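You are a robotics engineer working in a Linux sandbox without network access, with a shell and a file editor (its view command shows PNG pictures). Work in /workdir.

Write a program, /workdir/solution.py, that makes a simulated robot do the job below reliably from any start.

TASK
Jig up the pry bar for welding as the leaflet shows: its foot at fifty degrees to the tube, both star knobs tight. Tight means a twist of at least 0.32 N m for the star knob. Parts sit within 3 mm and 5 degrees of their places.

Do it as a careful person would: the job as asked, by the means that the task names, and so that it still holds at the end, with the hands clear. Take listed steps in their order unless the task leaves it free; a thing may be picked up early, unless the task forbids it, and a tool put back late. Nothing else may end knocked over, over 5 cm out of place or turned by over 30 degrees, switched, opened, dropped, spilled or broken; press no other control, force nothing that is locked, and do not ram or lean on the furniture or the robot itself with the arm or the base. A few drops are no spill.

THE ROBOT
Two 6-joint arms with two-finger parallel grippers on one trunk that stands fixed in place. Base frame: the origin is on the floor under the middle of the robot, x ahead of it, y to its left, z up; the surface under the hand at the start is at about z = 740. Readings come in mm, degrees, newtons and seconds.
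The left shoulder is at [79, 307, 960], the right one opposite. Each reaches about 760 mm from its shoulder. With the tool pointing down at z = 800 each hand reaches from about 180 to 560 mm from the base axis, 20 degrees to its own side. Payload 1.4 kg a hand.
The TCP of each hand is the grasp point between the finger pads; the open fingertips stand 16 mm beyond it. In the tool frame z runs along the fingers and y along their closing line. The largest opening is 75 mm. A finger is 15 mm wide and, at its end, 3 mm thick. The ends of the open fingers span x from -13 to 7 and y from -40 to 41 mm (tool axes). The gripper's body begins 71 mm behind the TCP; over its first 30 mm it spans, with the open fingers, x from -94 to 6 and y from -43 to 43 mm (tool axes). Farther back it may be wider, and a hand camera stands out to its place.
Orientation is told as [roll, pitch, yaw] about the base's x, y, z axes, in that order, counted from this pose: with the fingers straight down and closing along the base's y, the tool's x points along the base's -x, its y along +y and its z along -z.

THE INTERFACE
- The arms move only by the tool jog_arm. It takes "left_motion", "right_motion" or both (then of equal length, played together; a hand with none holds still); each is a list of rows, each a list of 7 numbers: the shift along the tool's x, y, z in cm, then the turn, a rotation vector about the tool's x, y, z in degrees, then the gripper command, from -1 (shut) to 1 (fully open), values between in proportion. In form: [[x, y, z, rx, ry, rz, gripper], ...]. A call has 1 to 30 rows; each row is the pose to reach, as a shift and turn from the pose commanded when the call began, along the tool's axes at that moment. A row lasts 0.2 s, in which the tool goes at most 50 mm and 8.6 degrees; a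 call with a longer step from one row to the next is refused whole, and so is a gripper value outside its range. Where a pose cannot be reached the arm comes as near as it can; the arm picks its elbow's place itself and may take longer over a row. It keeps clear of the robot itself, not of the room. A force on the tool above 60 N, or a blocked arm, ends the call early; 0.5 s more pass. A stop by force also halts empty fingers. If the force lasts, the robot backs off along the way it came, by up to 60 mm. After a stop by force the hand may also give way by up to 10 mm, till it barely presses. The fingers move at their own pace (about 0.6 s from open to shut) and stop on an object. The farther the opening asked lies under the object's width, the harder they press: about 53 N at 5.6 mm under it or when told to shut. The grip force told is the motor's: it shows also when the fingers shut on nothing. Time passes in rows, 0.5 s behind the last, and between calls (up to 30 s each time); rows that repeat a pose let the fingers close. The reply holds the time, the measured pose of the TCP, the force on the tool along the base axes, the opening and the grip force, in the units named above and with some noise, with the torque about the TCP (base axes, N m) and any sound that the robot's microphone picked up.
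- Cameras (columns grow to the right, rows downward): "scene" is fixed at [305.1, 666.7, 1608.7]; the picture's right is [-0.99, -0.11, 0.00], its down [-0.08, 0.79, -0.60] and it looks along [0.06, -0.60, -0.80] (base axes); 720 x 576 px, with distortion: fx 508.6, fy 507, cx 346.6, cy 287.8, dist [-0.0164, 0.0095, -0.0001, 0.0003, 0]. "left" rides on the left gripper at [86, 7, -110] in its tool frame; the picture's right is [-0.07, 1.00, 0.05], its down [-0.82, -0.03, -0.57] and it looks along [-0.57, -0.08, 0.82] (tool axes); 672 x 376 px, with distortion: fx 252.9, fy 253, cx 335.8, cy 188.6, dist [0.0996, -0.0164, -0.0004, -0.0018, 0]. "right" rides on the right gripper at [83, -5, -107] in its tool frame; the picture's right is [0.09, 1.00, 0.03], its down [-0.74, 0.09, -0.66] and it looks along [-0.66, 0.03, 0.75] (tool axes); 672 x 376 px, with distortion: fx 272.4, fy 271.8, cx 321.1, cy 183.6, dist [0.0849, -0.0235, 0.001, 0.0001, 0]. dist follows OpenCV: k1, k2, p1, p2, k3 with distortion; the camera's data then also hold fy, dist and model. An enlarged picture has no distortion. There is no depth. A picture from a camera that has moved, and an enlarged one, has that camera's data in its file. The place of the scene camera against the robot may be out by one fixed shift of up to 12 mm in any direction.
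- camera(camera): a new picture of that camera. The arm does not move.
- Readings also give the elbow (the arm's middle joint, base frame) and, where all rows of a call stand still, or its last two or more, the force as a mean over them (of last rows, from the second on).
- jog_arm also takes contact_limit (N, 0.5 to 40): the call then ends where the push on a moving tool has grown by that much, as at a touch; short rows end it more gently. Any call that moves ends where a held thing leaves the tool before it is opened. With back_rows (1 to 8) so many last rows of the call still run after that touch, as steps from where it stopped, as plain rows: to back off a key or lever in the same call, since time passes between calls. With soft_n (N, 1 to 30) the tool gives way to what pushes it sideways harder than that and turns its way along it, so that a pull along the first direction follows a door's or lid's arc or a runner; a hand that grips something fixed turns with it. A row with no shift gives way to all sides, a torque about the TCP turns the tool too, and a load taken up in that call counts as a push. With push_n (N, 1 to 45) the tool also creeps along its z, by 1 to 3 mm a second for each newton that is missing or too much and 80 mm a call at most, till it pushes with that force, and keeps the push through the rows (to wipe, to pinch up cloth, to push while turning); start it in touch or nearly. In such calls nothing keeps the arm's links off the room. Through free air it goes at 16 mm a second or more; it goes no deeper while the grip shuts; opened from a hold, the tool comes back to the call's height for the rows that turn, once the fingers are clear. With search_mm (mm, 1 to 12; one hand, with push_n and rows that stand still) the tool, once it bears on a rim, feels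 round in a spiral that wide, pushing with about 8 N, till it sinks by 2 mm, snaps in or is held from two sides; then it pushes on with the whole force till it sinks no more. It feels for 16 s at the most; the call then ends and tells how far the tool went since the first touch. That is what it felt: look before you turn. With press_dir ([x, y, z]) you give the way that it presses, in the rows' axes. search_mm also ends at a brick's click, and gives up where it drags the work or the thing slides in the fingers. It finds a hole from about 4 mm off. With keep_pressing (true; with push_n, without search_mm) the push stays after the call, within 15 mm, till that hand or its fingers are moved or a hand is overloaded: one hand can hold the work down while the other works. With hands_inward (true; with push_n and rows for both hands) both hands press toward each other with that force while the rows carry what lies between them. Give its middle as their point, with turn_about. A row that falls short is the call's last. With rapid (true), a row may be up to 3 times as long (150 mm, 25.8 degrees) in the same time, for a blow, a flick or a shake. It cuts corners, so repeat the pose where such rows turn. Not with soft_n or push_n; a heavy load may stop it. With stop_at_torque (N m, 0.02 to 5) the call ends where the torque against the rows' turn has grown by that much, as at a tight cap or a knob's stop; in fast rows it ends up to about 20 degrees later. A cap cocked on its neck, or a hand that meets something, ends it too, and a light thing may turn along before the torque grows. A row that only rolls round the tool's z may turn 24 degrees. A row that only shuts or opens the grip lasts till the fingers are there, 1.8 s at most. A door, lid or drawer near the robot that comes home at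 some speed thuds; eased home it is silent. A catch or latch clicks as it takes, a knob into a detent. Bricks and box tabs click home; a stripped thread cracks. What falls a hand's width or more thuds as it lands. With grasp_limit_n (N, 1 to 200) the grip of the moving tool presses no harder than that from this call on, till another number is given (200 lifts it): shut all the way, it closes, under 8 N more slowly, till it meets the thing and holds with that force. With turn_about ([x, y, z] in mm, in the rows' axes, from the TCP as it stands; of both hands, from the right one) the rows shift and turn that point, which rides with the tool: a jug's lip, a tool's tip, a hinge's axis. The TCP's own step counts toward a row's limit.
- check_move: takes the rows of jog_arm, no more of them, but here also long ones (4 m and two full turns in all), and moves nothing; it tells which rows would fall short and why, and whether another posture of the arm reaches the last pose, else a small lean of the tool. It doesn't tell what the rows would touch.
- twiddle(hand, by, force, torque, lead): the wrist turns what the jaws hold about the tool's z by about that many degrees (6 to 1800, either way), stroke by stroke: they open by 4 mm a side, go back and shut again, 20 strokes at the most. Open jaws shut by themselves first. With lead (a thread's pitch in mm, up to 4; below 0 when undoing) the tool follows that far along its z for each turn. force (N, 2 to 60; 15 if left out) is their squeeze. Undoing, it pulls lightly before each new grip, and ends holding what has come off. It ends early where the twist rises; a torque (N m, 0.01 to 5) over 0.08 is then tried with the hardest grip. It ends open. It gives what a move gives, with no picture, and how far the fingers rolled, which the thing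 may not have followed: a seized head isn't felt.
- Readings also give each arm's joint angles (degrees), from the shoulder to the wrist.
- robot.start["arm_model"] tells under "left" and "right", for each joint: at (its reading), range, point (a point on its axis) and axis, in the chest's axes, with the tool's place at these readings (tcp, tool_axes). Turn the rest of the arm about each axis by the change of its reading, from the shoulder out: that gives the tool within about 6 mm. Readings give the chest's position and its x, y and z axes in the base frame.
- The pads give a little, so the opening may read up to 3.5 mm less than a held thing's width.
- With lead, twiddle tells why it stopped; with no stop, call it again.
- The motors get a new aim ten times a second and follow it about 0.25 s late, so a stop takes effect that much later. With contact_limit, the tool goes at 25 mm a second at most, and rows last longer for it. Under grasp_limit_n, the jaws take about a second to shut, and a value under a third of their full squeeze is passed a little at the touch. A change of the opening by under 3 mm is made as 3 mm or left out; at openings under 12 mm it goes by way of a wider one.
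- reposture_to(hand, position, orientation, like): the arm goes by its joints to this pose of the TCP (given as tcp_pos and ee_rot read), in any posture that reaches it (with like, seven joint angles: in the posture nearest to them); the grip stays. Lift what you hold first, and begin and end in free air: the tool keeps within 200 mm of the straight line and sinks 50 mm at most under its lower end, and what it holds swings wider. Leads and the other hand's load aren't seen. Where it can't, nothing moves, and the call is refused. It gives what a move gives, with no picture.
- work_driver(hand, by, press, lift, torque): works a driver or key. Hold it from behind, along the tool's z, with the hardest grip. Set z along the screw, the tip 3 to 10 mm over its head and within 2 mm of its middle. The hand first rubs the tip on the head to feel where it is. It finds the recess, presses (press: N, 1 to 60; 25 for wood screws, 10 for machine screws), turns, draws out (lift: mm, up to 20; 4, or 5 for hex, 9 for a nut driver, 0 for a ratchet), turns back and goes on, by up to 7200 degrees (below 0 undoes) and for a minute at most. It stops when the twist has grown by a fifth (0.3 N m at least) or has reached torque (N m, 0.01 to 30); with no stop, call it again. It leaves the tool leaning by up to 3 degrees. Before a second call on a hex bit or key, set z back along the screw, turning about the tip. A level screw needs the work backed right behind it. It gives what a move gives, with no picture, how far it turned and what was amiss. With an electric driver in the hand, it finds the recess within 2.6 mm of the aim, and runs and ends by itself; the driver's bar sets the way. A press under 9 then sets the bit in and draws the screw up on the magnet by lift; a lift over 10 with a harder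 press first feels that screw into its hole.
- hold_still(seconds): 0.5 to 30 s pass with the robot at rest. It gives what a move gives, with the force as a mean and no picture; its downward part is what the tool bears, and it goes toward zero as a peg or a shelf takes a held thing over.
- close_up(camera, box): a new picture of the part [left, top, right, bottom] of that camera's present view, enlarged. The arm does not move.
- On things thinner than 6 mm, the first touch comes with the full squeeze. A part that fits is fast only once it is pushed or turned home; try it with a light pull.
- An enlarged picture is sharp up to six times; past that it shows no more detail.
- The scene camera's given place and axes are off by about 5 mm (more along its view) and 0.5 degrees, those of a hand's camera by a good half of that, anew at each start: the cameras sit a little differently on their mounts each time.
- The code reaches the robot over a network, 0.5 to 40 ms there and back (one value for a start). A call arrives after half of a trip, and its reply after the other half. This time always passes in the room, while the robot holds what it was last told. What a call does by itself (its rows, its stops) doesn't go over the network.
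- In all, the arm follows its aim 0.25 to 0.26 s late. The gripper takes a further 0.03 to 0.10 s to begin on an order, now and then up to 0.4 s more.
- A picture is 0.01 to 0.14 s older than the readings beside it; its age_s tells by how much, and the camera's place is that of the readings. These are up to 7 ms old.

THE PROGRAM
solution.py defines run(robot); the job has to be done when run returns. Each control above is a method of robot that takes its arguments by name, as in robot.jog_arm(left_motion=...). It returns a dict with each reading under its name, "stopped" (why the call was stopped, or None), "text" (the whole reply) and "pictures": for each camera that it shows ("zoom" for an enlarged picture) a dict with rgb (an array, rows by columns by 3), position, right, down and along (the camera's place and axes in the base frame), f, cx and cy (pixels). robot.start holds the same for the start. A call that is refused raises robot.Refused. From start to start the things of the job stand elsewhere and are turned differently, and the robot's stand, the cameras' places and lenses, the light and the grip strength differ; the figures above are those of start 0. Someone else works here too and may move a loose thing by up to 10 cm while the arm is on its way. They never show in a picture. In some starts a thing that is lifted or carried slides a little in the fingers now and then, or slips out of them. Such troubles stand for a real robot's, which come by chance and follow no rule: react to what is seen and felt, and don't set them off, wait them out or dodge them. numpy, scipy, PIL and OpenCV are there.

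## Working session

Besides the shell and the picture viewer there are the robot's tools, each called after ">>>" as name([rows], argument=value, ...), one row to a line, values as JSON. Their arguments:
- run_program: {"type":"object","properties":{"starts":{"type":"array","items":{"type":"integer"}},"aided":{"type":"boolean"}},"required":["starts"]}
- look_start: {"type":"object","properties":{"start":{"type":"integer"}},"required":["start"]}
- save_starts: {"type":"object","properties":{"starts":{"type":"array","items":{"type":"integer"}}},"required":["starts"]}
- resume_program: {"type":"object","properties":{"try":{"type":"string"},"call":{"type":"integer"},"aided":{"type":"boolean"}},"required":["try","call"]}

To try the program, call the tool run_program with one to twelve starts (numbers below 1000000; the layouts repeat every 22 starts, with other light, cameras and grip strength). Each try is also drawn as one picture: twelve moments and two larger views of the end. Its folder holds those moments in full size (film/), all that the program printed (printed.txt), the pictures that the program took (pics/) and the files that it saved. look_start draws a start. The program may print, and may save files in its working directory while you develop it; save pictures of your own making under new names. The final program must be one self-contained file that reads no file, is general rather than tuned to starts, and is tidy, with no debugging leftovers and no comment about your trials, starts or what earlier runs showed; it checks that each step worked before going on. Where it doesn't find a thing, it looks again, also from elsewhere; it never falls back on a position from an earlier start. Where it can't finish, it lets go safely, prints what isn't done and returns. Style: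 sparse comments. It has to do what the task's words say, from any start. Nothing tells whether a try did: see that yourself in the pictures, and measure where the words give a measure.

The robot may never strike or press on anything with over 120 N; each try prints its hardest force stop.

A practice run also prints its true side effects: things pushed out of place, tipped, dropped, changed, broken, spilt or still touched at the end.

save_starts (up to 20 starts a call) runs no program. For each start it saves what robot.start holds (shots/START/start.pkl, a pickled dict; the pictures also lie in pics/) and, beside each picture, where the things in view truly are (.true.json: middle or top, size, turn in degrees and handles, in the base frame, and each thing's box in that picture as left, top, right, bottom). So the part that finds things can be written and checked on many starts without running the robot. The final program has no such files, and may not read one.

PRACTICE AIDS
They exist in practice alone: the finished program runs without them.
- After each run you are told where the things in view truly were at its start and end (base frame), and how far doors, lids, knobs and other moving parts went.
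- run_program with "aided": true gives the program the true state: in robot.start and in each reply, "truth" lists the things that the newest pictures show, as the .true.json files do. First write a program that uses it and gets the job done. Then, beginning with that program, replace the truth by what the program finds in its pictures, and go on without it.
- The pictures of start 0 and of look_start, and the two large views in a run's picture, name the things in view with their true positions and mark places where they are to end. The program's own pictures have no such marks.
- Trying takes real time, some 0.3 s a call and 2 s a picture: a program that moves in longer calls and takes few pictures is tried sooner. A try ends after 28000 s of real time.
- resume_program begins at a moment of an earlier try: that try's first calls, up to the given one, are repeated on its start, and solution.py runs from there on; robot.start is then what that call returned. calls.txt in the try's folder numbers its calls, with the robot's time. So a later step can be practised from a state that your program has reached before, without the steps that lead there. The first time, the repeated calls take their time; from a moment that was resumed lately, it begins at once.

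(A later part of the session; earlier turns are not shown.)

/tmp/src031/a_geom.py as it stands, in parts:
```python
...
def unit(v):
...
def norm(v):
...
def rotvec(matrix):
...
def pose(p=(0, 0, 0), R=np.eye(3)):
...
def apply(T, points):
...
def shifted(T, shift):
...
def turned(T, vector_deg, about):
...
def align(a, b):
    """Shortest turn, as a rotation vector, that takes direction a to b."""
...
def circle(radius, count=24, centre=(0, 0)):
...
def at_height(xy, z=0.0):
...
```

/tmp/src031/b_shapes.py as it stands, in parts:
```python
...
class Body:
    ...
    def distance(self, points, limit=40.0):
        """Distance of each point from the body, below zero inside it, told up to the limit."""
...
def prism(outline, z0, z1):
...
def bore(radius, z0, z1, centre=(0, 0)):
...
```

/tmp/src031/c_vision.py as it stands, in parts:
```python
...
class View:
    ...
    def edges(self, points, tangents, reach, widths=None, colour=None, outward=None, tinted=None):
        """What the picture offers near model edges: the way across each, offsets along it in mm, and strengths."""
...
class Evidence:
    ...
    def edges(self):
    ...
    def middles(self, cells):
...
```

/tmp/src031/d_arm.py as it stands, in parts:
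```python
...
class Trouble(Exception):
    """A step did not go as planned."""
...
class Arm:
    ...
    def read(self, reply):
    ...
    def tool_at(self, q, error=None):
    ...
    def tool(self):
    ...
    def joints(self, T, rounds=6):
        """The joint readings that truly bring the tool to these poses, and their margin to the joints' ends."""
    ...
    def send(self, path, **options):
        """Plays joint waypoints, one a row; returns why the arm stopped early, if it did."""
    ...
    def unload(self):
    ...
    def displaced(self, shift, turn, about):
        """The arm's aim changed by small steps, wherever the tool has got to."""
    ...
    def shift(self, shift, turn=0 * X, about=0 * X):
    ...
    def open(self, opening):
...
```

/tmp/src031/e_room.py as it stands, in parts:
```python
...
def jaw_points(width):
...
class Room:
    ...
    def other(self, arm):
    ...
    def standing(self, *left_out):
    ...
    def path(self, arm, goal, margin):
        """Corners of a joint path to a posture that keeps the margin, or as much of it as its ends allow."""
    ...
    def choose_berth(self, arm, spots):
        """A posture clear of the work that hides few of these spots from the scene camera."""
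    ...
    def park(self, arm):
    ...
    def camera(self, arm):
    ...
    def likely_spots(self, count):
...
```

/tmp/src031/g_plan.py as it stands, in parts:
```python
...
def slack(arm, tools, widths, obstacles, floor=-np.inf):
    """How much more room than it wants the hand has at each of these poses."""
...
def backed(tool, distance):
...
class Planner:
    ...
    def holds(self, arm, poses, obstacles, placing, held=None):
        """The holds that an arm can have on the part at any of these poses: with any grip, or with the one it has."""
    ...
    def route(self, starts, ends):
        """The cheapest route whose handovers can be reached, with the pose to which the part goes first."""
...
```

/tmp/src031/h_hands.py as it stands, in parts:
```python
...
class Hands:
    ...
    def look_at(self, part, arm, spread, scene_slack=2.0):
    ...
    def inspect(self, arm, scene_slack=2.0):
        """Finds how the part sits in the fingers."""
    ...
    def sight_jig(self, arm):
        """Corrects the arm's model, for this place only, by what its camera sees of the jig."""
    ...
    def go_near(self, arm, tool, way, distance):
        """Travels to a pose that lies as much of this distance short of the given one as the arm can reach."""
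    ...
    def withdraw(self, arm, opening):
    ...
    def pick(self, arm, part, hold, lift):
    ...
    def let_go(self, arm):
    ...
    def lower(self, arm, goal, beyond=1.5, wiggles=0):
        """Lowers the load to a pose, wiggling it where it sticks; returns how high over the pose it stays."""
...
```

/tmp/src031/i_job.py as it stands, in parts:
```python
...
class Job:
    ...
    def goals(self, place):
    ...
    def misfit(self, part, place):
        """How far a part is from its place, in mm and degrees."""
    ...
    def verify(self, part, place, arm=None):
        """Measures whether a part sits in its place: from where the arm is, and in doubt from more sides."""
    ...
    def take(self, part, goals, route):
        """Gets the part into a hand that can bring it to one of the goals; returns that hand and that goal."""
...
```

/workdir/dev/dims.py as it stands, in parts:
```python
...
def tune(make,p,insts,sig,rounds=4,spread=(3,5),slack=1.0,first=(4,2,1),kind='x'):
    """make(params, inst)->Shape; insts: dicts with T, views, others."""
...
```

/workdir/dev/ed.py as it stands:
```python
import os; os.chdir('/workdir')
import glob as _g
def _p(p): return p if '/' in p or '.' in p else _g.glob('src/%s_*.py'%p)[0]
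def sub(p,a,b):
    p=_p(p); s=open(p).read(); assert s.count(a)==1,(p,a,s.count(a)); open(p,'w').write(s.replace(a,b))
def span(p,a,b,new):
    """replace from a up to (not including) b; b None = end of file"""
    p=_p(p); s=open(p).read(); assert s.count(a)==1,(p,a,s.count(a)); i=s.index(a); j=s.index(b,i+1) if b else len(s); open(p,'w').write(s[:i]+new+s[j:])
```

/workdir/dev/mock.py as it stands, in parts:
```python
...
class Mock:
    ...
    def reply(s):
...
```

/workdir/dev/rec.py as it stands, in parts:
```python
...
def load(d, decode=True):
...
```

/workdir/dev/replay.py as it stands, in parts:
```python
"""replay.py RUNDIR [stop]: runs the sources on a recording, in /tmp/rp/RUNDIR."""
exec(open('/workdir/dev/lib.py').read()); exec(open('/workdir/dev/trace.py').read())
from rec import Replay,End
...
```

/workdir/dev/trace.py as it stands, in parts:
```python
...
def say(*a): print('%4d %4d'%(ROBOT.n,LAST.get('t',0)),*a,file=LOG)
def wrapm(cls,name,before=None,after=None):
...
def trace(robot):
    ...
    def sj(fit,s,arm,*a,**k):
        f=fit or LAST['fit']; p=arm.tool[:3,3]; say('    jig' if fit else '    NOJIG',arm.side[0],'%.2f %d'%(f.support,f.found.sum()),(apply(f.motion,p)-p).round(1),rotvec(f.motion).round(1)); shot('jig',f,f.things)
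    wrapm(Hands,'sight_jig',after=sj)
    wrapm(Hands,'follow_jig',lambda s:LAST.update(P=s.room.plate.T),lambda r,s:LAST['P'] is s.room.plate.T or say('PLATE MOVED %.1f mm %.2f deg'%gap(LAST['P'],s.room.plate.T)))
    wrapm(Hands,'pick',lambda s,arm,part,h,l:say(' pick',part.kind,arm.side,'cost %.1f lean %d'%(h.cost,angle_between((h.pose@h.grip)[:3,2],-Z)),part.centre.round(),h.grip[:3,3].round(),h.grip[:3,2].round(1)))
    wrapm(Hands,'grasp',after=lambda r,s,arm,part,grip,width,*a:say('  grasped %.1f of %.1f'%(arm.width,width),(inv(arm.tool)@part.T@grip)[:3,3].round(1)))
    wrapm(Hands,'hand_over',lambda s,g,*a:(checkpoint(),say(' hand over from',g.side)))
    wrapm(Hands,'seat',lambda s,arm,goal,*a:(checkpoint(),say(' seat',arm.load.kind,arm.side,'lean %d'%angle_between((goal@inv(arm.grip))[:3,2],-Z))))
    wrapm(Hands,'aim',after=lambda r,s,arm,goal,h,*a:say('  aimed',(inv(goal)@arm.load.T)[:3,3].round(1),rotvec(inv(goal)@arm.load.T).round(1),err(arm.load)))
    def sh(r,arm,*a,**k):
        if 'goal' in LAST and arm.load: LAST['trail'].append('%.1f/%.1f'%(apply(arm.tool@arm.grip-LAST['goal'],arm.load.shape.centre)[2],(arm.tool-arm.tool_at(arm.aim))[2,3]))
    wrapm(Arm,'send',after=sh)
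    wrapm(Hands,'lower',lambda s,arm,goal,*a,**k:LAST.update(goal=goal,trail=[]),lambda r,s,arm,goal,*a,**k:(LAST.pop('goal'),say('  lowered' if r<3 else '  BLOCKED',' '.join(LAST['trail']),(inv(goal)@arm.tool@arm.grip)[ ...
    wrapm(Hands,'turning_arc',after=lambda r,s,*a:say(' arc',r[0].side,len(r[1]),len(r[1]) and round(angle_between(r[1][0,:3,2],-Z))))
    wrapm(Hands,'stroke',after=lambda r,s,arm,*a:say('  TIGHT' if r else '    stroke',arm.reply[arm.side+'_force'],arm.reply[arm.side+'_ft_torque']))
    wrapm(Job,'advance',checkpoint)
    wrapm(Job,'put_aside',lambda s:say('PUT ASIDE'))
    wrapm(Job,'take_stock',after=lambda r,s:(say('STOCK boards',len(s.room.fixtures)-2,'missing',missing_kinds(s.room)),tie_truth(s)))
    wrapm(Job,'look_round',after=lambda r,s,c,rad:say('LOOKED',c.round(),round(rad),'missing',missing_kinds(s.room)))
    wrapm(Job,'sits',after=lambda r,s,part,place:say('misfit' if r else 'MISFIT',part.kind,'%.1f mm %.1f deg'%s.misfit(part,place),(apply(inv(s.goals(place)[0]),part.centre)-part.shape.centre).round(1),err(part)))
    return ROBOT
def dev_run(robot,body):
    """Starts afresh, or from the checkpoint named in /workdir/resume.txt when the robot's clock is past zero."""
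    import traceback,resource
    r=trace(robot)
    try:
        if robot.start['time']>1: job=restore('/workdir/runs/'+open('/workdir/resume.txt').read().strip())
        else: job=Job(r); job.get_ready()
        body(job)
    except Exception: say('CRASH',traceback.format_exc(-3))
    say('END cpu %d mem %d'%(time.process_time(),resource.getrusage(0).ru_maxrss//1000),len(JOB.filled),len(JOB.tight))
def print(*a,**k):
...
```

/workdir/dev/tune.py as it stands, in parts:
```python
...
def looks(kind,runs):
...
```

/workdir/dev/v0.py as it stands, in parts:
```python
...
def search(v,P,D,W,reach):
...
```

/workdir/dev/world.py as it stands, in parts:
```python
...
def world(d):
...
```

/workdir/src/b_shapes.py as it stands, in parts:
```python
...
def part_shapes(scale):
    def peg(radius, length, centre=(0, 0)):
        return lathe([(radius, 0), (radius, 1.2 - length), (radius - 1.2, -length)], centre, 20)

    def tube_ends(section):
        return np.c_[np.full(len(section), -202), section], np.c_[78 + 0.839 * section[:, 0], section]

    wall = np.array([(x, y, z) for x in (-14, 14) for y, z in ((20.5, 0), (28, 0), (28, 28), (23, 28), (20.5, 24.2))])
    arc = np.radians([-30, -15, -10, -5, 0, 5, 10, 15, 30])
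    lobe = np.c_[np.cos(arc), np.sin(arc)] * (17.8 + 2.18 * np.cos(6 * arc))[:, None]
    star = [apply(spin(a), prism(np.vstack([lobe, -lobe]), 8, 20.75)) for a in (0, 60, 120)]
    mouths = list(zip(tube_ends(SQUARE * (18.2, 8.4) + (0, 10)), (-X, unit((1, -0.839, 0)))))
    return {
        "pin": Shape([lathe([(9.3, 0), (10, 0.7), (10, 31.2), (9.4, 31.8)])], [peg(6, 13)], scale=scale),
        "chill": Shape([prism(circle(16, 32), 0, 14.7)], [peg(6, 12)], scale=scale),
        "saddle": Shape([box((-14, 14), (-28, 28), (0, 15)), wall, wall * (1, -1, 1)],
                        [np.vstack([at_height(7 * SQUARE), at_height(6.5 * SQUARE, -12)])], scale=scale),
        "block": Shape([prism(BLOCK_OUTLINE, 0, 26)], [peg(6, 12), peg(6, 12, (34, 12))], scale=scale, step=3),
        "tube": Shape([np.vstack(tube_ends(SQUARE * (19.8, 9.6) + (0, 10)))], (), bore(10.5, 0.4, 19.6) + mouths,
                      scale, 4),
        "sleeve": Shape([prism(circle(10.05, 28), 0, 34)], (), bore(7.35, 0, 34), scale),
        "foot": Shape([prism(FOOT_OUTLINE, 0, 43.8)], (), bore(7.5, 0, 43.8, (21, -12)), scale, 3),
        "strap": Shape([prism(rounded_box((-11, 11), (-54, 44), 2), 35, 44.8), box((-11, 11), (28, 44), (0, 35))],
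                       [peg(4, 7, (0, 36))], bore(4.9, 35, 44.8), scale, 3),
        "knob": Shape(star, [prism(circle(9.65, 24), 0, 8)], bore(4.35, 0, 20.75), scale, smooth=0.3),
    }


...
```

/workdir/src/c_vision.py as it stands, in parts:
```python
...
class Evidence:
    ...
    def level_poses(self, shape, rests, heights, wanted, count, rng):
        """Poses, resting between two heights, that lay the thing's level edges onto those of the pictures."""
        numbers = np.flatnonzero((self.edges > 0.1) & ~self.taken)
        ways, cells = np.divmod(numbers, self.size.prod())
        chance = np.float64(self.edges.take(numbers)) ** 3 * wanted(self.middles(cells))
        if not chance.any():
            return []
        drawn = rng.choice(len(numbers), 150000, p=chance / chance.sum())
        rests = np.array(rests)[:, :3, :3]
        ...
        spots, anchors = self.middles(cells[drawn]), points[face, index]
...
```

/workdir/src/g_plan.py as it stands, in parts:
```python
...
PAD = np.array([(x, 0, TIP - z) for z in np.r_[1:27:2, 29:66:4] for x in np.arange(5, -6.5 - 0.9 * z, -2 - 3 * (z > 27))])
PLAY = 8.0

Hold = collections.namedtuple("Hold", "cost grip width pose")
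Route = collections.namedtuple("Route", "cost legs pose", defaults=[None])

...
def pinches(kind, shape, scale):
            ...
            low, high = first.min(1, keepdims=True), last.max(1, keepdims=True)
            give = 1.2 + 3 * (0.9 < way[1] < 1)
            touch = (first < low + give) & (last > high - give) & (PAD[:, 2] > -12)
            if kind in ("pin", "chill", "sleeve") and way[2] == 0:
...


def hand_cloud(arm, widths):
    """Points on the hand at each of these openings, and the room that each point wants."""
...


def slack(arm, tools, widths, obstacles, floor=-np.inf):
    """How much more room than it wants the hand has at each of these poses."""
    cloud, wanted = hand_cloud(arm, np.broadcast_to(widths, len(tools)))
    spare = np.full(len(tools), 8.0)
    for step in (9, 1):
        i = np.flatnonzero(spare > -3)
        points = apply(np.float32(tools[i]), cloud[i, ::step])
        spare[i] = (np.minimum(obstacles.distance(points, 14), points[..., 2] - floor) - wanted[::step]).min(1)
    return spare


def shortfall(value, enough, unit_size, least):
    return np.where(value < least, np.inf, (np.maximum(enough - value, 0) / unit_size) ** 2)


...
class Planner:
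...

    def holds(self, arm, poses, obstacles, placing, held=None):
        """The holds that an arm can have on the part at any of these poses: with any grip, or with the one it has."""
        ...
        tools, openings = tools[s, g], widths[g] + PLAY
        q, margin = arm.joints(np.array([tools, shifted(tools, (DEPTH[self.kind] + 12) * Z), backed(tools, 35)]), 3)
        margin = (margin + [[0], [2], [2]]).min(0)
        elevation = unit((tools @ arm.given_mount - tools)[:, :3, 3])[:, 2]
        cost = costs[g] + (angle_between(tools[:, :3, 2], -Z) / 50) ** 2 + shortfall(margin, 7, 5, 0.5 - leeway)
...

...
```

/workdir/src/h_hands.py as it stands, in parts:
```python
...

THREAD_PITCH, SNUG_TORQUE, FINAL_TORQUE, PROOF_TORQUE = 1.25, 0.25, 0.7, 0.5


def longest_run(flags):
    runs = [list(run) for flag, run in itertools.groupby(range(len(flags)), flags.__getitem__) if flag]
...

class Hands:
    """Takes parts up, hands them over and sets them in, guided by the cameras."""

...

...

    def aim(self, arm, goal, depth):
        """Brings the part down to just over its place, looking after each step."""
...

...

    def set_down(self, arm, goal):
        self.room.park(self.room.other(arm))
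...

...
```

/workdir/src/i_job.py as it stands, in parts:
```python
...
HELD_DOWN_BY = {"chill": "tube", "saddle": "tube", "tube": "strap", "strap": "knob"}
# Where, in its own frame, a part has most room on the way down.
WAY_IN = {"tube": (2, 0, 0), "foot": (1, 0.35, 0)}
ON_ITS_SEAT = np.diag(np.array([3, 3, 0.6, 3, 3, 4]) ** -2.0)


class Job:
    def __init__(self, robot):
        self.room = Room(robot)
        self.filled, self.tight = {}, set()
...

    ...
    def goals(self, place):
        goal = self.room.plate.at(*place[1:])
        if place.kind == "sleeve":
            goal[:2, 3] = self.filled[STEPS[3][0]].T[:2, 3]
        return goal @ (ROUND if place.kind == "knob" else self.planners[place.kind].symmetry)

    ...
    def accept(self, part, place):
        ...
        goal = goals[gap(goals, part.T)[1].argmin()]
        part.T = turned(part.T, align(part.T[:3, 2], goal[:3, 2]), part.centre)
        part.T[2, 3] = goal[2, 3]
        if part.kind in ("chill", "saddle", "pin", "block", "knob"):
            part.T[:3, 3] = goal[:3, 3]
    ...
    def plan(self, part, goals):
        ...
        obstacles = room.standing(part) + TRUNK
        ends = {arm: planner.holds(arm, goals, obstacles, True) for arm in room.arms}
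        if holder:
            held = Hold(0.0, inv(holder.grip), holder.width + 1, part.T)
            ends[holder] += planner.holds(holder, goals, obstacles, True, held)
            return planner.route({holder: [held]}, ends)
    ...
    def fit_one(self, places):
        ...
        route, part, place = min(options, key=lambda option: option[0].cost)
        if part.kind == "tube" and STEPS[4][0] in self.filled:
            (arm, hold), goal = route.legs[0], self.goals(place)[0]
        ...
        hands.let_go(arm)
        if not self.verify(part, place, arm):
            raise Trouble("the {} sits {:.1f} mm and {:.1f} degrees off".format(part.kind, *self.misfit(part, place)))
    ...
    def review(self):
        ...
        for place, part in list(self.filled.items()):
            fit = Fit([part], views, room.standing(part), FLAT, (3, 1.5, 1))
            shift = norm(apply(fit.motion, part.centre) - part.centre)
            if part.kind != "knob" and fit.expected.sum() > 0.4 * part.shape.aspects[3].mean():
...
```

```bash
cd /workdir && cat > dev/estat.py <<'EOF'
import sys,re,glob,collections,numpy as np
np.set_printoptions(precision=1,suppress=True)
D=collections.defaultdict(list)
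for f in sum((glob.glob(a+'*/log.txt') for a in sys.argv[1:]),[]):
    L=open(f).read().split('\n')
    for l,nx in zip(L,L[1:]):
        m=re.search(r'see (\w+) .* S E\[(.*?)\] t(\d+)/(\d+)',l)
        if m: D[m[1],'seated' if 'misfit' in nx.lower() else 'held'].append([float(x) for x in m[2].split()]+[abs(int(m[3])-int(m[4]))%175])
for k,v in sorted(D.items()): v=np.array(v); print(k,len(v),'med',np.median(v,0),'p90',np.percentile(abs(v),90,axis=0))
EOF
python3 dev/estat.py /tmp/rp/031; cat dev/tune.py | head -50
```

```text
('block', 'held') 8 med [-0.2  0.2  0.3  0.5] p90 [0.6 1.1 0.8 1. ]
('block', 'seated') 4 med [-0.3  0.1  0.1  0. ] p90 [0.8 0.3 0.6 0. ]
('chill', 'held') 8 med [ 0.1 -0.2  0.6  1. ] p90 [1.3 1.  1.4 1.3]
('chill', 'seated') 4 med [0.6 0.2 0.1 1. ] p90 [0.8 0.6 0.5 1. ]
('foot', 'held') 37 med [-0.6 -0.2  1.8  2. ] p90 [1.9 1.9 4.4 4.8]
('foot', 'seated') 6 med [-0.2  0.6  1.3  0. ] p90 [1.1 1.1 1.6 1. ]
('knob', 'held') 4 med [-0.6  0.  -0.2  1. ] p90 [0.8 0.9 0.6 1. ]
('knob', 'seated') 4 med [ 0.1  0.  -0.2  0.5] p90 [0.8 0.9 1.1 1. ]
('pin', 'held') 24 med [0.2 0.2 0.2 0. ] p90 [0.9 0.9 1.  1. ]
('pin', 'seated') 12 med [-0.1  0.2  0.3  0. ] p90 [0.6 0.7 0.7 1. ]
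('saddle', 'held') 18 med [0.  0.1 0.5 0. ] p90 [0.8 0.9 1.3 1. ]
('saddle', 'seated') 8 med [0.3 0.2 0.1 0. ] p90 [1.1 0.6 0.7 1.3]
('sleeve', 'held') 8 med [-0.2  0.1  0.8  1. ] p90 [0.8 0.8 1.4 1. ]
('sleeve', 'seated') 4 med [-0.4  0.1  0.5  0.5] p90 [0.6 0.7 1.2 1. ]
('strap', 'held') 4 med [-0.6  0.5  0.1  0. ] p90 [0.9 0.8 0.8 0. ]
('strap', 'seated') 2 med [-0.2  0.3 -0.2  0. ] p90 [0.4 0.4 0.6 0. ]
('tube', 'held') 8 med [-0.2 -0.2  1.6  1. ] p90 [1.3 0.6 2.6 1.3]
('tube', 'seated') 5 med [-0.1  0.   0.8  1. ] p90 [1.3 0.3 1.7 1. ]
from cache import *
import dims
def looks(kind,runs):
    out=[]
    for f in sum((glob.glob('/workdir/runs/%s*/looks.pkl'%r) for r in runs),[]):
        with open(f,'rb') as h:
            while True:
                try: d=pickle.load(h)
                except Exception: break
                if d['kind']==kind:
                    out.append(dict(T=d['T'],scale=d['scale'],slack=d['slack'],views=[View(dict(v,rgb=cv2.imdecode(v['jpg'],1)),v['T'],Body(v['cover'])) for v in d['views']]))
    return out
def peg(radius,length,centre=(0,0)): return lathe([(radius,0),(radius,1.2-length),(radius-1.2,-length)],centre,20)
def pin(p,I): return Shape([lathe([(p['r']-.7,p['z']),(p['r'],p['z']+.7),(p['r'],p['top']-.6),(p['r']-.6,p['top'])])],[peg(p['pr'],p['pl'])],scale=I['scale'])
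def chill(p,I): return Shape([prism(circle(p['r'],32),p['z'],p['top'])],[peg(6,p['pl'])],scale=I['scale'])
def saddle(p,I):
    wall=np.array([(x,y,z) for x in (-p['x'],p['x']) for y,z in ((p['i'],p['z']),(p['y'],p['z']),(p['y'],p['top']),(23,p['top']),(p['i'],24.2))])
    return Shape([box((-p['x'],p['x']),(-p['y'],p['y']),(p['z'],p['f'])),wall,wall*(1,-1,1)],[np.vstack([at_height(7*SQUARE),at_height(6.5*SQUARE,-12)])],scale=I['scale'])
def grow(o,d):
    e=unit(np.roll(o,-1,0)-o); n=e[:,::-1]*(1,-1); m=np.roll(n,1,0); return o+d*(n+m)/(1+(n*m).sum(1))[:,None]
def block(p,I): return Shape([prism(grow(BLOCK_OUTLINE,p['g']),p['z'],p['top'])],[peg(6,12),peg(6,12,(34,12))],scale=I['scale'],step=3)
def tube(p,I):
    ends=lambda s:(np.c_[np.full(len(s),p['a']),s],np.c_[p['b']+.839*s[:,0],s])
    return Shape([np.vstack(ends(SQUARE*(p['y'],p['z'])+(0,10)))],(),bore(p['r'],10-p['z'],10+p['z'])+list(zip(ends(SQUARE*(18.2,8.4)+(0,10)),(-X,unit((1,-.839,0))))),I['scale'],4)
def sleeve(p,I): return Shape([prism(circle(p['r'],28),17-p['h'],17+p['h'])],(),bore(p['b'],17-p['h'],17+p['h']),I['scale'])
def foot(p,I): return Shape([prism(grow(FOOT_OUTLINE,p['g'])+np.outer([0,0,0,0,0,1,1],(p['tip'],0)),22-p['h'],22+p['h'])],(),bore(p['b'],22-p['h'],22+p['h'],(p['bx'],p['by'])),I['scale'],3)
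def strap(p,I): return Shape([prism(rounded_box((-p['x'],p['x']),(p['a'],p['b']),2),p['u'],p['top']),box((-p['hx'],p['hx']),(p['h0'],p['h1']),(p['z'],p['u']))],[peg(4,7,(0,36))],bore(p['r'],p['u'],p['top']),I['scale'],3)
def knob(p,I):
    arc=np.radians([-30,-15,-10,-5,0,5,10,15,30]); lobe=np.c_[np.cos(arc),np.sin(arc)]*(p['r']+p['a']*np.cos(6*arc))[:,None]
    return Shape([apply(spin(a),prism(np.vstack([lobe,-lobe]),p['z'],p['top'])) for a in (0,60,120)],[prism(circle(p['hub'],24),0,p['z'])],bore(p['b'],0,p['top']),I['scale'],smooth=.3)
P=dict(pin=dict(r=10,z=0,top=31.8,pr=6,pl=13),chill=dict(r=16,z=0,top=14.7,pl=12),saddle=dict(x=14,y=28,z=0,top=28,f=15,i=20.5),block=dict(g=0,z=0,top=26),tube=dict(a=-202,b=78,y=19.8,z=9.6,r=10.5),
 sleeve=dict(r=9.8,h=17,b=7.2),foot=dict(g=0,tip=0,h=21.9,b=7.5,bx=21,by=-12),strap=dict(x=11,a=-54,b=44,u=35,top=44.8,hx=11,h0=28,h1=44,z=0,r=4.9),knob=dict(r=17.8,a=2.18,z=8,top=20.75,hub=9.65,b=4.35))
def go(k):
    L=looks(k,sys.argv[1].split(','))
    for name,J,sl in (('sighted',[i for i in L if i['slack']<1],.4),('loose',[i for i in L if i['slack']>1],1.5)):
        J=[J[i] for i in np.random.default_rng(0).permutation(len(J))[:40]]
        if J: dims.tune(globals()[k],P[k],J,{n:.3 for n in P[k]},3,(3,5),sl,(2,1),k)
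if __name__=='__main__': pmap(go,sys.argv[2:] or list(P))
```

```bash
cd /workdir && python3 - <<'EOF'
exec(open('dev/ed.py').read())
sub('dev/tune.py',"glob.glob('/workdir/runs/%s*/looks.pkl'%r)","glob.glob(os.path.join('/workdir/runs',r+'*/looks.pkl'))")
sub('dev/tune.py',"if d['kind']==kind:","if d['kind']==kind and len(d['views'])==2 and min(d.get('found',[99]))>30:")
sub('dev/tune.py',"sleeve=dict(r=9.8,h=17,b=7.2)","sleeve=dict(r=10.05,h=17,b=7.35)")
EOF
cd dev && timeout 550 python3 tune.py /tmp/rp/031 tube foot sleeve saddle strap block chill pin 2>&1 | cut -c1-220
```

```text
foot 20 rms 0.136 sup 0.72 g=-0.00(0.01) tip=-0.11(0.07) h=21.80(0.02) b=7.58(0.02) bx=20.84(0.03) by=-11.89(0.03)
foot 16 rms 0.125 sup 0.78 g=-0.04(0.01) tip=-0.01(0.08) h=21.87(0.04) b=7.62(0.02) bx=20.85(0.03) by=-11.85(0.03)
saddle 23 rms 0.102 sup 0.75 x=13.99(0.01) y=27.97(0.01) z=-0.10(0.04) top=27.86(0.03) f=14.67(0.05) i=20.52(0.02)
saddle 40 rms 0.112 sup 0.72 x=13.98(0.01) y=27.98(0.01) z=0.03(0.02) top=27.83(0.02) f=14.74(0.03) i=20.51(0.01)
tube 12 rms 0.194 sup 0.80 a=-202.59(0.11) b=77.74(0.15) y=19.77(0.01) z=9.16(0.03) r=10.42(0.03)
tube 20 rms 0.152 sup 0.83 a=-202.04(0.12) b=77.36(0.06) y=19.83(0.02) z=9.06(0.02) r=10.48(0.02)
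sleeve 12 rms 0.115 sup 0.83 r=10.15(0.02) h=16.30(0.05) b=7.30(0.02)
sleeve 7 rms 0.131 sup 0.66 r=10.12(0.03) h=16.82(0.10) b=7.33(0.03)
strap 6 rms 0.124 sup 0.78 x=10.99(0.02) a=-53.74(0.08) b=44.25(0.08) u=34.97(0.15) top=44.83(0.15) hx=10.97(0.03) h0=28.35(0.08) h1=44.16(0.09) z=0.22(0.15) r=4.66(0.06)
strap 12 rms 0.139 sup 0.63 x=11.06(0.02) a=-54.14(0.13) b=43.93(0.10) u=35.23(0.07) top=45.07(0.08) hx=11.01(0.02) h0=28.13(0.08) h1=43.87(0.09) z=0.22(0.06) r=5.06(0.05)
block 12 rms 0.127 sup 0.72 g=-0.08(0.01) z=0.41(0.09) top=26.04(0.09)
block 17 rms 0.127 sup 0.69 g=-0.08(0.01) z=0.38(0.04) top=26.05(0.05)
chill 10 rms 0.126 sup 0.73 r=15.88(0.03) z=-0.06(0.18) top=15.02(0.18) pl=12.26(0.18)
chill 9 rms 0.122 sup 0.70 r=15.87(0.03) z=-0.01(0.18) top=14.91(0.18) pl=12.20(0.19)
pin 27 rms 0.151 sup 0.66 r=10.04(0.01) z=0.09(0.09) top=31.80(0.10) pr=6.19(0.03) pl=13.09(0.10)
pin 40 rms 0.155 sup 0.65 r=10.04(0.01) z=0.10(0.07) top=31.93(0.08) pr=6.19(0.02) pl=12.99(0.08)
```

```bash
cd /workdir && python3 - <<'EOF'
exec(open('dev/ed.py').read())
sub('b',"np.c_[78 + 0.839","np.c_[77.7 + 0.839")
sub('b',"SQUARE * (19.8, 9.6) + (0, 10)))], (), bore(10.5, 0.4, 19.6)","SQUARE * (19.8, 9.2) + (0, 10)))], (), bore(10.5, 0.3, 19.7)")
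sub('b',"prism(circle(16, 32), 0, 14.7)","prism(circle(15.9, 32), 0, 15)")
sub('b',"(28, 0), (28, 28), (23, 28), (20.5, 24.2))])","(28, 0), (28, 27.9), (23, 27.9), (20.5, 24.2))])")
sub('b',"box((-14, 14), (-28, 28), (0, 15))","box((-14, 14), (-28, 28), (0, 14.7))")
sub('b',"bore(7.5, 0, 43.8, (21, -12))","bore(7.6, 0, 43.8, (20.9, -11.9))")
sub('g',"""            give = 1.2 + 3 * (0.9 < way[1] < 1)
            touch = (first < low + give) & (last > high - give) & (PAD[:, 2] > -12)""","""            touch = (first < low + 1.2) & (last > high - 1.2) & (PAD[:, 2] > -12)""")
span('g',"def slack(","def shortfall",'''def slack(arm, tools, widths, obstacles, floor=-np.inf):
    """How much more room than it wants the hand has at each of these poses."""
    shut, wider = (np.float32(np.vstack([jaw_points(width), arm.fitting_points])) for width in (0, 1))
    widths, wanted = np.float32(np.broadcast_to(widths, len(tools))), 0.035 * norm(shut - TIP * Z)
    spare = np.full(len(tools), 8.0)
    for step in (9, 1):
        hopeful = np.flatnonzero(spare > -3)
        for i in np.array_split(hopeful, len(hopeful) // (300 * step) + 1):
            points = apply(np.float32(tools[i]), shut[::step] + np.multiply.outer(widths[i], (wider - shut)[::step]))
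            spare[i] = (np.minimum(obstacles.distance(points, 14), points[..., 2] - floor) - wanted[::step]).min(1)
    return spare


''')
span('g',"def hand_cloud","def slack","")
sub('g',"PLAY = 8.0\n",'''PLAY = 8.0
# The foot goes in tip first and drawn back, where its taper leaves room; it then pushes the tube home and slides on.
TIP_FIRST = pose([(-18, -2.5, 36), (-8, 0.2, 36), (2, -0.8, 36)], rot(8 * Y))
''')
sub('g',"def holds(self, arm, poses, obstacles, placing, held=None):","def holds(self, arm, poses, obstacles, placing, held=None, via=ROUND[:1]):")
sub('g',"""        q, margin = arm.joints(np.array([tools, shifted(tools, (DEPTH[self.kind] + 12) * Z), backed(tools, 35)]), 3)
        margin = (margin + [[0], [2], [2]]).min(0)
""","""        passed = [shifted(tools, (DEPTH[self.kind] + 12) * Z), backed(tools, 35)] + [poses[s] @ T @ grips[g] for T in via]
        q, margin = arm.joints(np.array([tools] + passed), 3)
        q, margin = q[:3], np.minimum(margin[0], margin.min(0) + 2)
""")
span('h',"    def aim(self","    def set_down",'''    def steer(self, arm, goal, share=1.0, turning=True):
        """Moves the load by a share of what it is off a pose."""
        part = arm.load
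        part.T = arm.tool @ arm.grip
        arm.shift(share * (apply(goal, part.shape.centre) - part.centre), turning * rotvec(goal @ inv(part.T)), part.centre)

    def aim(self, arm, goal, depth):
        """Brings the load down to just over a pose, looking after each step."""
        for attempt, height in enumerate(depth + np.r_[9, 6.5, 5, 4, 4, 4, 4]):
            sighted = self.sight_jig(arm)
            if attempt < 2:
                self.inspect(arm, 0.3 if sighted else 2.0)
            off = apply(arm.tool @ arm.grip - goal, arm.load.shape.corners)
            if attempt and norm(off[:, :2]).mean() < 0.4 + 0.12 * attempt and off[:, 2].mean() < height + 5:
                break
            self.steer(arm, shifted(goal, height * Z), 0.65 if attempt > 1 else 1, attempt < 3)

    def lower(self, arm, goal, beyond=1.5, wiggles=0):
        """Lowers the load to a pose, wiggling it where it sticks; returns how high over the pose it stays."""
        def strain():
            return np.array([(arm.tool - arm.tool_at(arm.aim))[2, 3], arm.reply[arm.side + "_force"][2]])

        shape, ring, free = arm.load.shape, np.vstack([at_height(circle(1, 6))] * 2 + [0 * X]), strain()
        turn, stuck_at = rotvec(goal @ inv(arm.tool @ arm.grip)), []
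        for _ in range(36):
            centre, (lag, push) = apply(arm.tool @ arm.grip, shape.centre), strain() - free
            off = centre - apply(goal, shape.centre)
            if (lag < 3 or lag < 7 and push < 6) and off[2] - lag > -beyond:
                sideways = np.clip(0.6 * (norm(off[:2]) - 0.6), 0, 0.7) * unit(off * (1, 1, 0))
                step = min(3.5, off[2] - lag + beyond + 0.5)
                share = step / max(off[2] - 3, step)
                arm.shift(-sideways - step * Z, share * turn, centre)
                turn = (1 - share) * turn
            elif off[2] > 1.8 and sum(height < off[2] + 3 for height in stuck_at) < wiggles:
                stuck_at.append(off[2])
                turns = np.vstack([1.5 * ring[:6], ring[6:, 1:2] * 2.5 * Z]) * min(40 / shape.radius, 1)
                arm.send(arm.displaced(2 * ring, turns, centre))
            else:
                break
        return off[2]

    def seat(self, arm, goal):
        """Sets the load into its place; where it does not go in, tries a little nearer and farther."""
        way = goal @ TIP_FIRST if arm.load.kind == "foot" else [goal]
        depth = (12 if arm.load.kind == "foot" else DEPTH[arm.load.kind]) * self.room.plate.scale
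        self.room.park(self.room.other(arm))
        self.go_near(arm, shifted(way[0] @ inv(arm.grip), (depth + 12) * Z), Z, 10)
        for offset in np.outer((0, 1.5, -1.5, 3, -3), unit((goal[:3, 3] - self.room.camera(arm).eye) * (1, 1, 0))):
            entry, *onward = shifted(np.array(way), offset)
            self.aim(arm, entry, depth)
            height = self.lower(arm, entry, 0 if onward else 1.5, 2)
            if onward and height < 5:
                for waypoint in onward:
                    self.sight_jig(arm)
                    self.steer(arm, waypoint)
                    self.steer(arm, waypoint, 0.65, False)
                height = self.lower(arm, shifted(goal @ pose(TIP_FIRST[-1, :3, 3] * (1, 1, 0)), offset), wiggles=2)
            if height < min(3.5, depth / 2):
                return
            rise = apply(entry - arm.tool_at(arm.aim) @ arm.grip, arm.load.shape.centre)[2] + depth + 10
            arm.shift((rise + WEIGHT.get(arm.load.kind, 0)) * Z)
        raise Trouble(f"the {arm.load.kind} does not go into its place")

    def true_up(self, arm, goal):
        """Lets the load stand, and pushes it lengthwise on its seat until it lies just short of its stop pin."""
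        part, opening = arm.unload(), arm.width + PLAY + 1.5
        try:
            for attempt in range(4):
                arm.open(opening)
                part.T = levelled(part, goal)
                self.look_at(part, arm, LYING, 0.3 if self.sight_jig(arm) else 2.0)
                miss = apply(part.T - goal, part.shape.centre) @ goal[:3, 0] + 0.3
                if abs(miss) < 0.8 + 0.2 * attempt:
                    break
                arm.open(0)
                way, start, steps = -np.sign(miss) * goal[:3, 0], arm.tool, 0
                while (arm.tool - start)[:3, 3] @ way < abs(miss) and steps < 7 + abs(miss):
                    arm.shift(way)
                    steps += 1
                arm.shift(-0.6 * (steps - (arm.tool - start)[:3, 3] @ way) * way)
        finally:
            self.withdraw(arm, opening)

''')
sub('h',"class Hands:",'''def levelled(part, goal):
    """The part's pose with the height and the tilt of the goal."""
    T = turned(part.T, align(part.T[:3, 2], goal[:3, 2]), part.centre)
    return shifted(T, (goal - T)[2, 3] * Z)


class Hands:''')
sub('h',"1.25, 0.25, 0.7, 0.5\n","""1.25, 0.25, 0.7, 0.5
# How far, in mm and degrees, a part may be off when it has been set into its place, and when it surely lies on its seat.
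SET_IN, LYING = (np.diag(np.power(spread, -2.0)) for spread in ((3, 3, 0.6, 3, 3, 4), (3, 3, 0.05, 0.3, 0.3, 2)))
""")
span('i',"# Where, in its own frame","\n\nclass Job","")
sub('i',"ON_ITS_SEAT","SET_IN")
sub('i',"""        if place.kind == "sleeve":
""","""        if place.kind == "sleeve" and STEPS[3][0] in self.filled:
""")
sub('i',"""        part.T = turned(part.T, align(part.T[:3, 2], goal[:3, 2]), part.centre)
        part.T[2, 3] = goal[2, 3]
""","""        part.T = levelled(part, goal)
""")
sub('i',"""        ends = {arm: planner.holds(arm, goals, obstacles, True) for arm in room.arms}
""","""        via = TIP_FIRST[::2] if part.kind == "foot" else ()
        ends = {arm: planner.holds(arm, goals, obstacles, True, None, via) for arm in room.arms}
""")
sub('i',"planner.holds(holder, goals, obstacles, True, held)","planner.holds(holder, goals, obstacles, True, held, via)")
sub('g',"via=ROUND[:1]","via=()")
span('i','''        if part.kind == "tube" and STEPS[4][0]''',"        if not self.verify(part, place, arm):",'''        sliding = part.kind in ("tube", "foot")
        if sliding and self.misfit(part, place)[0] < 12:
            (arm, hold), goal = route.legs[0], self.goals(place)[0]
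            hands.pick(arm, part, hold, 2)
            hands.aim(arm, goal, 0)
            hands.lower(arm, goal, wiggles=2)
        else:
            arm, goal = self.take(part, self.goals(place), route)
            hands.seat(arm, goal @ pose(1.5 * X * (part.kind == "tube")))
        hands.true_up(arm, goal) if sliding else hands.let_go(arm)
''')
sub('i',"""            fit = Fit([part], views, room.standing(part), FLAT, (3, 1.5, 1))
""","""            fit = max((Fit([part], views, room.standing(part), FLAT, reaches) for reaches in ((2, 1), (8, 4, 2, 1))),
                      key=SUPPORT)
""")
sub('dev/trace.py',"    wrapm(Hands,'aim',after=lambda r,s,arm,goal,h,*a:say(","    wrapm(Hands,'aim',after=lambda r,s,arm,goal,h,*a:setattr(arm.load,'T',arm.tool@arm.grip) or say(")
sub('dev/trace.py',"    wrapm(Job,'advance',checkpoint)","""    wrapm(Hands,'true_up',lambda *a:say(' true up'))
    def limit(s):
        st=len(s.filled)+len(s.tight); LAST.setdefault('seen',collections.Counter())[st]+=1; LAST.setdefault('t0',ROBOT.start['time'])
        if LAST['seen'][st]>3 or LAST.get('t',0)-LAST['t0']>1650: raise RuntimeError('DEV LIMIT')
    wrapm(Job,'advance',limit); wrapm(Job,'advance',checkpoint)""")
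sub('dev/trace.py',"traceback.format_exc(-3))","traceback.format_exc(-3) if 'DEV LIMIT' not in traceback.format_exc() else 'DEV LIMIT')")
EOF
grep -n hand_cloud src/*.py dev/*.py; cat dev/world.py; cat dev/t10.py; ls worlds
```

```text
from cache import *
def world(d):
    f='/tmp/room_%s.pkl'%d[-2:]
    W=pickle.load(open('/tmp/world_%s.pkl'%d[-2:],'rb')); L=load(d,False); r=Stub(); r.start=dict(L[0][2],pictures={k:dict(p,rgb=cv2.imdecode(p['rgb'],1)) for k,p in L[0][2]['pictures'].items()})
    R=Room(r); R.fixtures=W['fixtures']; R.plate,R.leaflet=R.fixtures[:2]; R.bench=R.plate.T[2,3]-PLATE_TOP*R.plate.scale; R.shapes=part_shapes(R.plate.scale)
    R.parts=[Thing(k,R.shapes[k],T) for k,T in W['parts']]
    for a,e in zip(R.arms,W['err']): a.error[:22]=e[:22]; a.error[22:len(e)-1]=e[22:-1]
    return R
STEPS_=[('chill',CHILL_HOLE,0,0)]+[('saddle',h,0,0) for h in SADDLE_HOLES]+[('pin',h,0,0) for h in PIN_HOLES]+[('block',BLOCK_HOLES[0],0,0),('tube',CHILL_HOLE,15,0),('sleeve',CHILL_HOLE,15,0),('foot',(86.6,-74.4),0,50)]+[('strap',h,0,0) for h in STUDS]+[('knob',h,45,0) for h in STUDS]
from world import *
def go(d):
    R=world(d); out=[]; done=[]; t0=time.time(); P={k:Planner(R,k) for k in KIT}; t1=time.time()
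    for k,xy,z,yaw in STEPS_:
        goal=R.plate.at(xy,z,yaw); ps=[p for p in R.parts if p.kind==k and p not in done]
        if not ps: continue
        p=ps[0]; pl=P[k]; ob=R.standing(p)+TRUNK
        S={a:pl.holds(a,p.T@pl.symmetry,ob,False) for a in R.arms}; E={a:pl.holds(a,goal@(ROUND if k=='knob' else pl.symmetry),ob,True) for a in R.arms}
        r=pl.route(S,E); f=lambda H:''.join(a.side[0] for a in R.arms if H[a])
        out.append('%s:%s'%(k[:2],'%s%.0f'%(''.join(a.side[0] for a,_ in r.legs),r.cost) if r else f(S)+'>'+f(E))); p.T=goal; done.append(p)
    return d[-2:]+' '+' '.join(out)+' %.0f+%.0fs'%(t1-t0,time.time()-t1)+(str({k:len(p.grips) for k,p in P.items()}) if d==DS[0] else '')
print('\n'.join(pmap(go,[d for d in DS if d[-2:] in sys.argv[1:]] or DS)))
world_44.pkl
world_46.pkl
world_47.pkl
world_48.pkl
world_49.pkl
world_50.pkl
world_51.pkl
world_52.pkl
world_53.pkl
world_54.pkl
world_55.pkl
world_56.pkl
world_57.pkl
world_58.pkl
world_59.pkl
world_60.pkl
world_61.pkl
world_62.pkl
world_64.pkl
world_65.pkl
world_67.pkl
```

```bash
cd /workdir && ls /tmp/world_* 2>/dev/null | wc -l; cp worlds/* /tmp/; python3 dev/truth.py | grep -E '^(0|22|1|23|2|24) ' | cut -c1-420; sed -i "s/('knob',h,45,0)/('knob',h,52,0)/" dev/world.py; sed -i "s/ob,True) for a in R.arms}/ob,True,None,TIP_FIRST[::2] if k=='foot' else ()) for a in R.arms}/" dev/t10.py; cd dev; timeout 570 python3 t10.py
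```

```text
21
0 L 375 z 740 PL(490,9,39 y76) pin(278,-227,26 y38) pin(255,-164,21 y89) pin(352,-348,26 y-167) sad(217,-204,19 y-104 T28) str(459,-308,35 y-95) sad(436,-245,24 y85) str(454,-368,35 y-95) ang(189,-394,19 y-65 T90) tub(562,425,35 y173) foot(484,381,33 y160)
1 L 398 z 746 PL(433,182,42 y-79) pin(404,-94,28 y9) pin(341,-161,23 y-157) pin(368,-276,23 y72) sad(335,-74,21 y-77 T28) str(611,-135,37 y-82) sad(572,-76,26 y98) str(670,-185,23 y-116 T23) ang(502,-202,25 y-82) tub(354,560,35 y-169) foot(249,342,31 y-115 T15)
2 L 386 z 740 PL(406,227,40 y-88) pin(392,-165,26 y83) pin(336,-236,21 y-1) pin(304,-84,21 y147) sad(487,15,13 y-87 T90) str(585,-125,35 y-89) sad(556,-62,25 y85) str(637,-169,14 y-96 T15) ang(440,-268,15 y172 T90) tub(320,619,32 y14) foot(273,492,32 y-37)
22 L 375 z 740 PL(490,9,39 y76) pin(278,-227,26 y38) pin(255,-164,21 y89) pin(352,-348,26 y-168) sad(217,-204,19 y-104 T28) str(459,-308,35 y-95) sad(436,-245,24 y85) str(454,-368,35 y-95) ang(189,-390,19 y-66 T90) tub(562,425,35 y173) foot(484,381,33 y160)
23 L 398 z 746 PL(433,182,42 y-79) pin(404,-94,28 y9) pin(341,-161,23 y-157) pin(368,-276,23 y72) sad(343,-71,21 y-78 T28) str(611,-135,37 y-82) sad(572,-76,26 y98) str(669,-184,23 y-116 T23) ang(502,-202,25 y-82) tub(354,560,35 y-169) foot(216,340,6 y-85 T90)
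24 L 386 z 740 PL(406,227,40 y-88) pin(392,-166,26 y86) pin(336,-236,21 y-1) pin(304,-84,21 y147) sad(487,16,13 y-85 T90) str(585,-125,35 y-89) sad(556,-62,25 y85) str(637,-168,14 y-94 T15) ang(434,-272,15 y172 T90) tub(320,619,32 y14) foot(273,492,32 y-37)multiprocessing.pool.RemoteTraceback: 
"""
Traceback (most recent call last):
  File "/workdir/dev/t10.py", line 8, in go
    S={a:pl.holds(a,p.T@pl.symmetry,ob,False) for a in R.arms}; E={a:pl.holds(a,goal@(ROUND if k=='knob' else pl.symmetry),ob,True,None,TIP_FIRST[::2] if k=='foot' else ()) for a in R.arms}
         ~~~~~~~~^^^^^^^^^^^^^^^^^^^^^^^^^^^^
  File "/workdir/src/g_plan.py", line 134, in holds
    gaps = self.room.clearance(arm, q[:, i], obstacles + self.room.parked(self.room.other(arm)), hand=False)
                                                         ~~~~~~~~~~~~~~~~^^^^^^^^^^^^^^^^^^^^^^
  File "/workdir/src/e_room.py", line 141, in parked
    return arm.body(self.berths[arm])
                    ~~~~~~~~~~~^^^^^
KeyError: <lib.Arm object at 0x7fd0f8d54440>
"""

The above exception was the direct cause of the following exception:

Traceback (most recent call last):
  File "/workdir/dev/t10.py", line 12, in <module>
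    print('\n'.join(pmap(go,[d for d in DS if d[-2:] in sys.argv[1:]] or DS)))
                    ~~~~^^^^^^^^^^^^^^^^^^^^^^^^^^^^^^^^^^^^^^^^^^^^^^^^^^^^
  File "/workdir/dev/cache.py", line 6, in pmap
    with mp.Pool(2) as p: return p.map(f,xs,1)
                                 ~~~~~^^^^^^^^
KeyError: <lib.Arm object at 0x7fd0f8d54050>
```

```bash
cd /workdir && python3 - <<'EOF'
exec(open('dev/ed.py').read())
sub('dev/world.py',"    return R\n","    for a in R.arms: R.berths[a]=a.q=a.aim=R.choose_berth(a,R.likely_spots(200))\n    return R\n")
sub('dev/world.py',"open('/tmp/world_","open('/workdir/worlds/world_")
EOF
cd dev; timeout 575 python3 t10.py
```

```text
44 ch:r6 sa:rl8 sa:r2 pi:r2 pi:l3 pi:r6 bl:>lr tu:lr12 sl:l6 fo:l12 st:rlr11 st:rlr11 kn:l3 kn:l2 2+7s{'block': 1976, 'strap': 1086, 'saddle': 1451, 'pin': 266, 'tube': 819, 'knob': 282, 'chill': 226, 'foot': 1510, 'sleeve': 216}
46 ch:>lr sa:l4 sa:rl6 pi:l3 pi:l2 pi:r2 bl:rl9 tu:l4 sl:l4 fo:l8 st:l14 st:rlrl17 kn:l2 kn:l2 1+7s
47 ch:r5 sa:l1 sa:l2 pi:l2 pi:l2 pi:l2 bl:r2 tu:l4 sl:l4 fo:l8 st:rlrl16 st:l11 kn:l3 kn:l2 1+6s
48 ch:r6 sa:rlrl15 sa:l4 pi:l2 pi:r2 pi:r3 bl:r4 tu:l5 sl:l4 fo:l12 st:rl8 st:r8 kn:l3 kn:l3 1+5s
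49 ch:r6 sa:rlrl17 sa:r7 pi:l6 pi:l2 pi:r2 bl:r2 tu:l5 sl:l4 fo:l9 st:r> st:rlr13 kn:l6 kn:l3 1+7s
50 ch:l10 sa:l3 sa:l4 pi:l3 pi:l2 pi:lr9 bl:r9 tu:lrl13 sl:l4 fo:l8 st:lr> st:>l kn:l2 kn:l2 1+6s
51 ch:>lr sa:r8 sa:r4 pi:r12 pi:rl9 pi:rl9 bl:rlr13 tu:l5 sl:l4 fo:lrl20 st:rlrl17 st:r6 kn:l3 kn:l2 1+6s
52 ch:r4 sa:r2 sa:r2 pi:rl7 pi:r2 pi:rl8 bl:rlr13 tu:lrl13 sl:l4 fo:l12 st:r6 st:r2 kn:l3 kn:l6 1+8s
53 ch:r6 sa:rlrl16 sa:r5 pi:l6 pi:r2 pi:r2 bl:r5 tu:l5 sl:l4 fo:l10 st:rlrl17 st:r10 kn:l3 kn:l2 1+9s
55 ch:r6 sa:r3 sa:r2 pi:rl11 pi:l3 pi:l2 bl:rl9 tu:lrl13 sl:l4 fo:l9 st:rlr11 st:rlr11 kn:l3 kn:l2 1+9s
54 ch:r11 sa:rl7 sa:r3 pi:r6 pi:r2 pi:r2 bl:rlrl19 tu:lr12 sl:l4 fo:r15 st:r11 st:r6 kn:l2 kn:l2 1+7s
56 ch:l4 sa:l4 sa:l2 pi:l3 pi:l2 pi:r2 bl:l2 tu:rl8 sl:r6 fo:l8 st:l4 st:l3 kn:l6 kn:r6 1+9s
57 ch:r6 sa:r7 sa:r4 pi:rl9 pi:r7 pi:r2 bl:r6 tu:l4 sl:l4 fo:lrl18 st:>lr st:r6 kn:l2 kn:>lr 1+7s
58 ch:r4 sa:rlr13 sa:rl6 pi:rl7 pi:r2 pi:rl11 bl:r2 tu:l4 sl:l5 fo:lrl21 st:rlrl16 st:r4 kn:l3 kn:l8 1+10s
59 ch:r9 sa:r5 sa:r3 pi:r2 pi:l6 pi:l2 bl:rlr16 tu:lrlr19 sl:l6 fo:l12 st:rlr11 st:rlr11 kn:l6 kn:l3 1+5s
60 ch:r4 sa:l5 sa:l2 pi:l6 pi:r2 pi:r2 bl:rlr12 tu:l5 sl:l6 fo:l13 st:rlrl16 st:r11 kn:l6 kn:l3 1+6s
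61 ch:r5 sa:r4 sa:rl6 pi:r6 pi:r2 pi:r7 bl:r2 tu:l5 sl:l4 fo:lrl17 st:r8 st:r4 kn:l2 kn:l2 2+7s
62 ch:r4 sa:l4 sa:r4 pi:rl13 pi:r7 pi:>lr bl:r2 tu:l10 sl:lr8 fo:l10 st:rlrl17 st:l14 kn:>lr kn:l6 1+8s
64 ch:l9 sa:l7 sa:l2 pi:l6 pi:l2 pi:l2 bl:lrl14 tu:lrl13 sl:l4 fo:l11 st:r> st:l6 kn:l6 kn:l2 1+8s
65 ch:r6 sa:l1 sa:l3 pi:l2 pi:l2 pi:lr8 bl:l3 tu:l4 sl:l4 fo:l8 st:rlrl16 st:l12 kn:l2 1+8s
67 ch:r10 sa:l1 sa:r4 pi:l6 pi:r2 pi:r2 bl:r3 tu:l4 sl:l4 fo:>lr st:rl17 st:rlr16 kn:l2 kn:l2 1+9s
```

```bash
cd /workdir && python3 - <<'EOF'
exec(open('dev/ed.py').read())
sub('c',"""        chance = np.float64(self.edges.take(numbers)) ** 3 * wanted(self.middles(cells))
""","""        columns = wanted(self.middles(np.arange(self.size[:2].prod())))
        chance = np.float64(self.edges.take(numbers)) ** 3 * columns[cells % len(columns)]
""")
EOF
rm -rf runs/031*/pics runs/02*/pics runs/02*/cp /tmp/rp/*/cp; (nohup bash -c 'while true; do free -m | awk "/Mem/{print \$7}"; sleep 10; done' > /tmp/free.log 2>&1 &)
```

```text
(no output)
```

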